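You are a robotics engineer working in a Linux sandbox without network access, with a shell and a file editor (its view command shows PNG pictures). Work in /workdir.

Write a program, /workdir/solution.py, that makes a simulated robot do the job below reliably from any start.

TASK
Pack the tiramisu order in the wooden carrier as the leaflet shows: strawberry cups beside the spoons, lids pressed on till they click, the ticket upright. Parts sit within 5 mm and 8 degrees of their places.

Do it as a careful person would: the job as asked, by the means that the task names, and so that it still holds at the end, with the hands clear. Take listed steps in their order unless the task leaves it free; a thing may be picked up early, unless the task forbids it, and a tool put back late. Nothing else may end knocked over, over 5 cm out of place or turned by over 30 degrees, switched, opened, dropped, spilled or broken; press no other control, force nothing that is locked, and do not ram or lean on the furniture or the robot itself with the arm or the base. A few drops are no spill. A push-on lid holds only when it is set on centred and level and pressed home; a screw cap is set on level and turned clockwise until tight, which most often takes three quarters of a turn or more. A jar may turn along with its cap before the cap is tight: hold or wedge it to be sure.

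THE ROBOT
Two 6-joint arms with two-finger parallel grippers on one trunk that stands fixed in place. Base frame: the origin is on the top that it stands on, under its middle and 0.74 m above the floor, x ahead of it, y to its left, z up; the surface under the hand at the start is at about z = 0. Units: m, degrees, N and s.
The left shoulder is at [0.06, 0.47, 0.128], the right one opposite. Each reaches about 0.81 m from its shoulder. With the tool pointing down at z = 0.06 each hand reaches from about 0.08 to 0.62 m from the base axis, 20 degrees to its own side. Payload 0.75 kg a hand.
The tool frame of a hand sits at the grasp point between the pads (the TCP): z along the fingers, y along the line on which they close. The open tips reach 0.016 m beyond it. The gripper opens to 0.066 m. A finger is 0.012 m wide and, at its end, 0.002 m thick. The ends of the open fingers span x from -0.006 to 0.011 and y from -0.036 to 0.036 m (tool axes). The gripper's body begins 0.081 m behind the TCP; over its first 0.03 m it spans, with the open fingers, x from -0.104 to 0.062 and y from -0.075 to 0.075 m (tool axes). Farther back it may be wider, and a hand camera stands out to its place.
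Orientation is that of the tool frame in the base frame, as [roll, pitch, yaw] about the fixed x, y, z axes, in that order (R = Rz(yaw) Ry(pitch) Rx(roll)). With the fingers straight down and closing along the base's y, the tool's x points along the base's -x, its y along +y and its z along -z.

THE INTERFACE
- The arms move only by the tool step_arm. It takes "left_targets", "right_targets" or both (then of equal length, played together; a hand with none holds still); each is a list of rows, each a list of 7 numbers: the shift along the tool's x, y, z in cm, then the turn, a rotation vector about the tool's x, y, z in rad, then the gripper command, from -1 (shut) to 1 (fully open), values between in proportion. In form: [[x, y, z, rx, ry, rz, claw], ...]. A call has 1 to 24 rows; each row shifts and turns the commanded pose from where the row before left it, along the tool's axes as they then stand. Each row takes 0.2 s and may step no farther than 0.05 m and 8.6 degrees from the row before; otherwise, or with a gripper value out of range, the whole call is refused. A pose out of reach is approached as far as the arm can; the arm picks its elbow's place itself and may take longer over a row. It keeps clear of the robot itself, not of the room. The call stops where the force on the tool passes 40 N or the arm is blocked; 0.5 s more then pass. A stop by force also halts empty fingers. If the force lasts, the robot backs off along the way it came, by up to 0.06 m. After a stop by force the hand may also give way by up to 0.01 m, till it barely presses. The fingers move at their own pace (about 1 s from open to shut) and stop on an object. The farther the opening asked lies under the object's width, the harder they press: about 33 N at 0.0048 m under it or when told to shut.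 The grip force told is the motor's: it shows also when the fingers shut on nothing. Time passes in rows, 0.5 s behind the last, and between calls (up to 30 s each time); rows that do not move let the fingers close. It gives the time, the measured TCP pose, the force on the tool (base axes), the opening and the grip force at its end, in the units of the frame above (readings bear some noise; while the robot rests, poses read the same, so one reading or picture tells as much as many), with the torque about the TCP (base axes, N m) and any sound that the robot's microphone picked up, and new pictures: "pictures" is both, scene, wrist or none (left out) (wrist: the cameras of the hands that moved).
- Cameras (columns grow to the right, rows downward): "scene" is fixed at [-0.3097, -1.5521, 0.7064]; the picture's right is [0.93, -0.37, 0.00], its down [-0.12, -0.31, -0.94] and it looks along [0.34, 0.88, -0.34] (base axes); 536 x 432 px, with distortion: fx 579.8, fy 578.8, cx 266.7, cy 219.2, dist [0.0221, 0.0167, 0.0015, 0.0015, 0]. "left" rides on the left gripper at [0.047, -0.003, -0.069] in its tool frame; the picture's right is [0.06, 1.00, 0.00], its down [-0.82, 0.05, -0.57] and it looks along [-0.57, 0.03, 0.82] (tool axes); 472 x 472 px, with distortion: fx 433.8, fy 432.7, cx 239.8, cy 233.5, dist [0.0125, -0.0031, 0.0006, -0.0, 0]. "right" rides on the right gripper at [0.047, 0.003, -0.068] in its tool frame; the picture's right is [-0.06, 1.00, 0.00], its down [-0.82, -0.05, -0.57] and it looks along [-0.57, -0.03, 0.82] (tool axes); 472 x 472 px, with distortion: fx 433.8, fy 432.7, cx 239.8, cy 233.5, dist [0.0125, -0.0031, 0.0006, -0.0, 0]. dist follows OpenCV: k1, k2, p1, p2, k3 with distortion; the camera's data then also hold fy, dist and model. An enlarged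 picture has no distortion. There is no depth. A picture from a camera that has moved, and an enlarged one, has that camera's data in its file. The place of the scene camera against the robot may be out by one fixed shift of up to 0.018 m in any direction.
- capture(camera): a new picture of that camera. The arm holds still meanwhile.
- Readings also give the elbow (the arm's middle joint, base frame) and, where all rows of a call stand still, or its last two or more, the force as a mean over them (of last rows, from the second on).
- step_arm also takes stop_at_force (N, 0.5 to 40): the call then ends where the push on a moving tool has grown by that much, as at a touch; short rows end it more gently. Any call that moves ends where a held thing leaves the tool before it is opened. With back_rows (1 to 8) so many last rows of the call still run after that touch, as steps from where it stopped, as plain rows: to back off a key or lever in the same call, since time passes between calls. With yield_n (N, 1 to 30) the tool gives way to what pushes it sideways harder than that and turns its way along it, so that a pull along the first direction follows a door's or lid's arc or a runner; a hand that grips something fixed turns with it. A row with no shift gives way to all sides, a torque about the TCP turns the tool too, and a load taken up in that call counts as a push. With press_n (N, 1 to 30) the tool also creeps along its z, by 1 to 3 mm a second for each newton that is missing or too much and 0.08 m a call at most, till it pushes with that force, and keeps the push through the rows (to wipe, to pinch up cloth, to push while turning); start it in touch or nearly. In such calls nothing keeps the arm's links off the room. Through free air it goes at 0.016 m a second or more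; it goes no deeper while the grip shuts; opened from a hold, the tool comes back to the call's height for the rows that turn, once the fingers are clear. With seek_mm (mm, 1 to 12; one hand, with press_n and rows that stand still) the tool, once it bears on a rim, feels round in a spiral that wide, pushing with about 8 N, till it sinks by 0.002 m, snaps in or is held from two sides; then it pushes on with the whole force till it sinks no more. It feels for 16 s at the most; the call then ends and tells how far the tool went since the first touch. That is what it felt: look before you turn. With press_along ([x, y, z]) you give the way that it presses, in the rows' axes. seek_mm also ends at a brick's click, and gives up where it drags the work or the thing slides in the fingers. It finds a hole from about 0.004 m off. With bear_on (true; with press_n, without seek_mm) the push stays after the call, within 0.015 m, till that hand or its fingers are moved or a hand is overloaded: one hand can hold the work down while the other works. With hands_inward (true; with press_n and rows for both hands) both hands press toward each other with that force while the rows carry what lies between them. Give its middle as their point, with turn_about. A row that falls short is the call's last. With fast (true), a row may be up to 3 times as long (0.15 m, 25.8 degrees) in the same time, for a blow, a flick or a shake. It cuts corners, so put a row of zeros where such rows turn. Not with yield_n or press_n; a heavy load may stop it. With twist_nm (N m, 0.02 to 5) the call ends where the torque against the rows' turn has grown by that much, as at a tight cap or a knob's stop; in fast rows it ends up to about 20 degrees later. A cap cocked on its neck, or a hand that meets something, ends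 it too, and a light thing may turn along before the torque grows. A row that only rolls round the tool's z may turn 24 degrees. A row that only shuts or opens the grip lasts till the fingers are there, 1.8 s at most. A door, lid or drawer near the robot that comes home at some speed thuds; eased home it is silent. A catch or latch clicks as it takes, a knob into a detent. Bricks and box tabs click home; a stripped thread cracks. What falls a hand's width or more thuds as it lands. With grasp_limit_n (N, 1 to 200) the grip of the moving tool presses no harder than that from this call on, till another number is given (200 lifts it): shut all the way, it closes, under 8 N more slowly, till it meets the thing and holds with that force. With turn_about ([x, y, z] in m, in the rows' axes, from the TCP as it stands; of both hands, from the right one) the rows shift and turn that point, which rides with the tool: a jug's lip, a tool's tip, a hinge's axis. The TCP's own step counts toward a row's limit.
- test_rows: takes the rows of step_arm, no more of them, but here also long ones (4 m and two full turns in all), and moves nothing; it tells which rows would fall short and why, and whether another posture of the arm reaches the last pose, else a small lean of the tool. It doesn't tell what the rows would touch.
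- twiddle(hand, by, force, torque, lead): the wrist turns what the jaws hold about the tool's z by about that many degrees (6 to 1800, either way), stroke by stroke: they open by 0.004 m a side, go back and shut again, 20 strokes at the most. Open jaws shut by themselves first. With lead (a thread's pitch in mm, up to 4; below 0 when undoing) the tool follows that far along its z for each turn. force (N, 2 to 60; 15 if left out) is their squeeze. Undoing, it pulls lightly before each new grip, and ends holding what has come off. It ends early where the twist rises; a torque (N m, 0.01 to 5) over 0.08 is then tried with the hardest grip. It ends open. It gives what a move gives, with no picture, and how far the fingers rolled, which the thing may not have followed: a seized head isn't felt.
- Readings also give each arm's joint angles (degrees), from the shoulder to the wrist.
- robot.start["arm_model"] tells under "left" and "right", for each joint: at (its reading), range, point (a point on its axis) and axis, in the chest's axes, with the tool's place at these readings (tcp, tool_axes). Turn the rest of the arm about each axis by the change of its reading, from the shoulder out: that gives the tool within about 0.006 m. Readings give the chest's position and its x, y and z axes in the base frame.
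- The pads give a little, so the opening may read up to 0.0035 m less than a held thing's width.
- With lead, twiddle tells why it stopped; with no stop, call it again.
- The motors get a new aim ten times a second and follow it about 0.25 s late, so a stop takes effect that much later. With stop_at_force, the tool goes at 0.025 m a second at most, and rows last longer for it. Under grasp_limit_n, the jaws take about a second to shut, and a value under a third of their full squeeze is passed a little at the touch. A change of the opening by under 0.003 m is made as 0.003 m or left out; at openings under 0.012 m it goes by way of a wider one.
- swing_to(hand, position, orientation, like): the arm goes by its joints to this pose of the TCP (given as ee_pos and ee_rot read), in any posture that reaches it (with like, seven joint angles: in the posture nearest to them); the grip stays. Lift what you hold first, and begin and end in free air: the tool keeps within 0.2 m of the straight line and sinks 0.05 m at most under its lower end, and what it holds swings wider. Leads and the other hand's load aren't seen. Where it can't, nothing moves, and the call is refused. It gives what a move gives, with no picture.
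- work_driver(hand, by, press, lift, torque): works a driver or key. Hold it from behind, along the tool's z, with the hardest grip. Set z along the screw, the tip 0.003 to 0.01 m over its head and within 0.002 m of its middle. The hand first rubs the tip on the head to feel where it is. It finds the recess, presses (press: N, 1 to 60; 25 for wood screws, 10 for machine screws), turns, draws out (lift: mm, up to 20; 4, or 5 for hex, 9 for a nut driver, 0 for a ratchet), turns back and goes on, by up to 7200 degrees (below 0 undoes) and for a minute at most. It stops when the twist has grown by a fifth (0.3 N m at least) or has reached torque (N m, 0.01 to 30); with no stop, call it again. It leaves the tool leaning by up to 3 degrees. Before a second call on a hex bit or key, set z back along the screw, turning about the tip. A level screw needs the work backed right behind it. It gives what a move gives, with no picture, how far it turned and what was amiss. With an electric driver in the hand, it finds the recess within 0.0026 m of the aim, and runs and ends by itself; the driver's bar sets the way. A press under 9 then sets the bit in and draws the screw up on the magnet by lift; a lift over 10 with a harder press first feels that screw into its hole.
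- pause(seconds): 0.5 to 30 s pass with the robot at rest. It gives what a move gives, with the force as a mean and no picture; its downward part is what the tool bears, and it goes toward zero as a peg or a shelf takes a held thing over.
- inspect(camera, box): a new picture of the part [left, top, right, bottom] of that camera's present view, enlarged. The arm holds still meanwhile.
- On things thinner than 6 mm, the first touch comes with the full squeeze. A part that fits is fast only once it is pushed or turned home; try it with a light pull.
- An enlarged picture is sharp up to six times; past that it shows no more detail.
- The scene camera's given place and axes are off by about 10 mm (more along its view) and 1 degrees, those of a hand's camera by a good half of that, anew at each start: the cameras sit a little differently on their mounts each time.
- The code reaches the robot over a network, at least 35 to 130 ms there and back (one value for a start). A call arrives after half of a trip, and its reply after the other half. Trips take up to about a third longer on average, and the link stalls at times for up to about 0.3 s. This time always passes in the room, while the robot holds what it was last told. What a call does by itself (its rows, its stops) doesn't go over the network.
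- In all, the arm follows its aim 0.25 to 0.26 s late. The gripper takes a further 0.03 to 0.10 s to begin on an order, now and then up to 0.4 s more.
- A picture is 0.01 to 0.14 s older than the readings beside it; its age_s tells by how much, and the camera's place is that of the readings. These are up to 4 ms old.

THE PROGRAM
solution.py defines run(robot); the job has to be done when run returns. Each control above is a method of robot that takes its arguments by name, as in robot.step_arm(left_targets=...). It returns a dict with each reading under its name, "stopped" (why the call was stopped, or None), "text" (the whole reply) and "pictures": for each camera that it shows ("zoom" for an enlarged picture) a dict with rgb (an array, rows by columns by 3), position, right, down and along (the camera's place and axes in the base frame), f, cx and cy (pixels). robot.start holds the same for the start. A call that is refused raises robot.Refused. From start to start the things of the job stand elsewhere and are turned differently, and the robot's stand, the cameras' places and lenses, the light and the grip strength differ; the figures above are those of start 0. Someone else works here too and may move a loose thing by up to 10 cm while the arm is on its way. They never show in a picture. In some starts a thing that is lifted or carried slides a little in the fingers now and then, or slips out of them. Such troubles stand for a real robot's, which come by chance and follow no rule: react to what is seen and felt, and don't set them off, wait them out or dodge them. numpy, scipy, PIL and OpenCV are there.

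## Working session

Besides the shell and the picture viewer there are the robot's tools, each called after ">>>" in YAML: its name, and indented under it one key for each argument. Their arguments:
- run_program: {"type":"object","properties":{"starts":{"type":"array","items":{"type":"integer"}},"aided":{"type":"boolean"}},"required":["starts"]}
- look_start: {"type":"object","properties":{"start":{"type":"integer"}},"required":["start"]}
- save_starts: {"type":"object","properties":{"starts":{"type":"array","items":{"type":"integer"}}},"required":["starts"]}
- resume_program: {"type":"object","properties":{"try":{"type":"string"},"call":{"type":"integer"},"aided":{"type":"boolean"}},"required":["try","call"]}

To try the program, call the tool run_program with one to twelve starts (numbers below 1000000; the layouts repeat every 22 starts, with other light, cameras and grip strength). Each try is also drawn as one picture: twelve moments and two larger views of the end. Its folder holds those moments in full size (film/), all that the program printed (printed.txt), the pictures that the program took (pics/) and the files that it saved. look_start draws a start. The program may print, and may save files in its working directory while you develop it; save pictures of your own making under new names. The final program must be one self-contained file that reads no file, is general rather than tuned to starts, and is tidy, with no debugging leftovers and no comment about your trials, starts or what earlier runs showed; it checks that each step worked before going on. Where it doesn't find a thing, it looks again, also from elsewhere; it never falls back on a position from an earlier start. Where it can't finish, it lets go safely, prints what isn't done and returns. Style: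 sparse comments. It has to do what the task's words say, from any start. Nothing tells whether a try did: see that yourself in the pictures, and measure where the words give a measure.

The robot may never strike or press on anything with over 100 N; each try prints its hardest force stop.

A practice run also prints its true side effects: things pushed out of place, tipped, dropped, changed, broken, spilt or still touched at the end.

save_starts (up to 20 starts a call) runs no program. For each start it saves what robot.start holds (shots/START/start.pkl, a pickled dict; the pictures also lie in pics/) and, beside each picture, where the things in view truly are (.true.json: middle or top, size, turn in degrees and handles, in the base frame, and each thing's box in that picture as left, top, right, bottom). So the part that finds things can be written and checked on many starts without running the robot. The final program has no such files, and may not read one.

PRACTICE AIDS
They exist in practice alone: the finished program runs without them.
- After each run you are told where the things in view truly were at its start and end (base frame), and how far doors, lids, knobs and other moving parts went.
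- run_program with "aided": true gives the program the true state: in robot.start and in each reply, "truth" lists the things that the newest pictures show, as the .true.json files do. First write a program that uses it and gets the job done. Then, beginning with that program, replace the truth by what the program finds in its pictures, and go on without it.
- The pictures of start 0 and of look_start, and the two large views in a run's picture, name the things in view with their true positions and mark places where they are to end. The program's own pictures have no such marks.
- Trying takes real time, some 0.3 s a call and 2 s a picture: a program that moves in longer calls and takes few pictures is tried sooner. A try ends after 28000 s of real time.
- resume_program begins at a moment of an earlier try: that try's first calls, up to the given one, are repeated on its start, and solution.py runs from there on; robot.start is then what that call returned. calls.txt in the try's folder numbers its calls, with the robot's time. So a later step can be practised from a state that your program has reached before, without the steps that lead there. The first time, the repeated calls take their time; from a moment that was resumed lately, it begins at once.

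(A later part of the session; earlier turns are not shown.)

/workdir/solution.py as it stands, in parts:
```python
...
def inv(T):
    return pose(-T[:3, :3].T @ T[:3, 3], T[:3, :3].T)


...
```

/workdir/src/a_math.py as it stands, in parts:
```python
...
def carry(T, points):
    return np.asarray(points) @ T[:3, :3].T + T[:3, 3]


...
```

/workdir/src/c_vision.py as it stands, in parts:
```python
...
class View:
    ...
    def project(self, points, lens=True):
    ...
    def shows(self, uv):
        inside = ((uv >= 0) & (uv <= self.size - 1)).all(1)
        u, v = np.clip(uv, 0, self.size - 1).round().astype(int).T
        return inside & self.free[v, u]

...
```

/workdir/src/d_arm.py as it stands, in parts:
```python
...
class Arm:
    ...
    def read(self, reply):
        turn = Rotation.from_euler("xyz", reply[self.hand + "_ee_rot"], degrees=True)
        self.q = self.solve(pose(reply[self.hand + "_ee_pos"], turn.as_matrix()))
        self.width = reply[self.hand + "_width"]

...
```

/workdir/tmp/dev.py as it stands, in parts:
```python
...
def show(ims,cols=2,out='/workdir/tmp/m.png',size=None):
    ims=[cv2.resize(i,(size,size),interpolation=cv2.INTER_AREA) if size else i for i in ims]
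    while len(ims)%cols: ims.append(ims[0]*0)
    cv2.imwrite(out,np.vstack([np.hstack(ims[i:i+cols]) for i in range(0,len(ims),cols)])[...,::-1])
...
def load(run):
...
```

View /workdir/tmp/m.png

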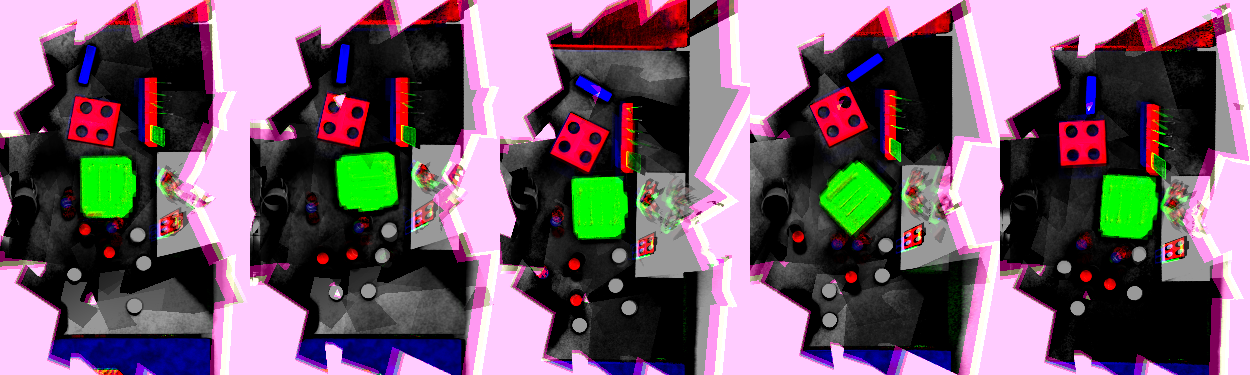

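```bash
cd /workdir && cat > tmp/t10.py <<'E'
exec(open('/workdir/tmp/dev.py').read())
cal=pickle.load(open('/workdir/tmp/cal013.pkl','rb')); ims=[]
for S in (0,1,3,6,17):
    R,V,L=load(f'013_start{S}')
    for a,e in zip(R.arms,cal[S]): a.errors=e
    row=[]
    for name in ('coffee','straw','lid'):
      for t in [t for t in R.truth if name in t['name']][:2 if name=='coffee' else 1]:
        P=np.array([[*t['centre'][:2],.054 if name!='lid' else .016]]); k=0
        sc=[]
        for v in V[:14]:
            h=carry(inv(v.camera),P); uv=v.project(h)
            if v.shows(uv)[0] and h[0,2]>0: sc.append((np.linalg.norm(h),v,uv[0]))
        sc.sort(key=lambda x:x[0])
        for d,v,uv in (sc+sc)[:2]:
            r=int(.018*434/d*.6); u,w=uv.astype(int); sl=np.s_[max(0,w-r):w+r,max(0,u-r):u+r]
            print(S,name,len(sc),'d %.2f hue %.0f sat %.2f lev %.2f  table %.2f'%(d,np.median(v.hue[sl]),np.median(v.saturation[sl]),np.median(v.level[sl]),np.percentile(v.level[v.free],25)),np.percentile(v.hue[sl],(10,90)))
            row.append(cv2.resize(cv2.getRectSubPix(v.rgb,(150,150),tuple(uv)).astype(np.uint8),(170,170)))
    ims+=row
show(ims,8)
E
python3 tmp/t10.py
```

```text
0 coffee 2 d 0.40 hue 50 sat 0.54 lev 4.12  table 4.48 [47.67 53.19]
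0 coffee 2 d 0.44 hue 50 sat 0.54 lev 3.96  table 4.41 [46.83 52.17]
0 coffee 2 d 0.40 hue 50 sat 0.55 lev 4.04  table 4.47 [48.11 52.62]
0 coffee 2 d 0.54 hue 50 sat 0.55 lev 3.87  table 4.44 [46.63 53.61]
0 straw 4 d 0.37 hue 91 sat 1.22 lev 4.31  table 4.47 [90.42 91.95]
0 straw 4 d 0.38 hue 91 sat 1.05 lev 4.53  table 4.55 [90.42 91.54]
0 lid 1 d 0.33 hue 13 sat 0.06 lev 5.28  table 4.55 [10.3  15.25]
0 lid 1 d 0.33 hue 13 sat 0.06 lev 5.28  table 4.55 [10.3  15.25]
1 coffee 3 d 0.41 hue 51 sat 0.51 lev 4.15  table 4.51 [49.14 54.24]
1 coffee 3 d 0.44 hue 50 sat 0.55 lev 4.08  table 4.59 [47.85 53.11]
1 coffee 3 d 0.41 hue 50 sat 0.53 lev 4.12  table 4.52 [48.02 53.1 ]
1 coffee 3 d 0.53 hue 51 sat 0.52 lev 3.99  table 4.54 [47.94 53.97]
1 straw 4 d 0.33 hue 91 sat 1.20 lev 4.31  table 4.54 [90.09 91.3 ]
1 straw 4 d 0.35 hue 91 sat 1.33 lev 4.18  table 4.52 [89.82 91.38]
3 coffee 1 d 0.30 hue 50 sat 0.52 lev 3.90  table 4.17 [46.26 57.01]
3 coffee 1 d 0.30 hue 50 sat 0.52 lev 3.90  table 4.17 [46.26 57.01]
3 coffee 3 d 0.37 hue 51 sat 0.52 lev 4.06  table 4.40 [47.97 54.07]
3 coffee 3 d 0.40 hue 50 sat 0.53 lev 4.04  table 4.17 [46.75 52.96]
3 straw 2 d 0.31 hue 91 sat 1.36 lev 4.08  table 4.17 [89.81 91.97]
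3 straw 2 d 0.31 hue 91 sat 1.28 lev 4.17  table 4.20 [90.28 92.42]
3 lid 3 d 0.40 hue 14 sat 0.06 lev 5.12  table 4.38 [ 9.03 18.83]
3 lid 3 d 0.41 hue 14 sat 0.06 lev 5.15  table 4.20 [ 9.09 19.23]
6 coffee 5 d 0.35 hue 50 sat 0.55 lev 4.13  table 4.44 [48.28 53.73]
6 coffee 5 d 0.36 hue 50 sat 0.55 lev 4.14  table 4.41 [48.2  53.51]
6 coffee 5 d 0.37 hue 50 sat 0.55 lev 4.10  table 4.44 [48.01 53.12]
6 coffee 5 d 0.39 hue 51 sat 0.55 lev 4.08  table 4.50 [48.58 53.09]
6 straw 4 d 0.35 hue 92 sat 1.32 lev 4.28  table 4.53 [90.63 92.52]
6 straw 4 d 0.36 hue 93 sat 0.83 lev 4.70  table 4.41 [91.25 95.65]
6 lid 2 d 0.34 hue 20 sat 0.08 lev 5.27  table 4.41 [17.36 23.22]
6 lid 2 d 0.36 hue 18 sat 0.07 lev 5.34  table 4.25 [14.27 20.79]
17 coffee 5 d 0.36 hue 51 sat 0.52 lev 4.02  table 4.38 [47.83 53.6 ]
17 coffee 5 d 0.36 hue 50 sat 0.53 lev 3.91  table 4.27 [47.42 54.12]
17 coffee 3 d 0.38 hue 50 sat 0.50 lev 3.99  table 4.36 [47.85 53.52]
17 coffee 3 d 0.40 hue 51 sat 0.52 lev 3.90  table 4.27 [47.89 53.54]
17 straw 4 d 0.32 hue 91 sat 1.24 lev 4.12  table 4.27 [89.86 91.63]
17 straw 4 d 0.34 hue 91 sat 1.27 lev 4.18  table 4.36 [90.61 92.19]
17 lid 2 d 0.34 hue 14 sat 0.06 lev 5.11  table 4.27 [ 9.6  17.93]
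17 lid 2 d 0.38 hue 15 sat 0.07 lev 5.20  table 4.38 [11.23 17.39]
```

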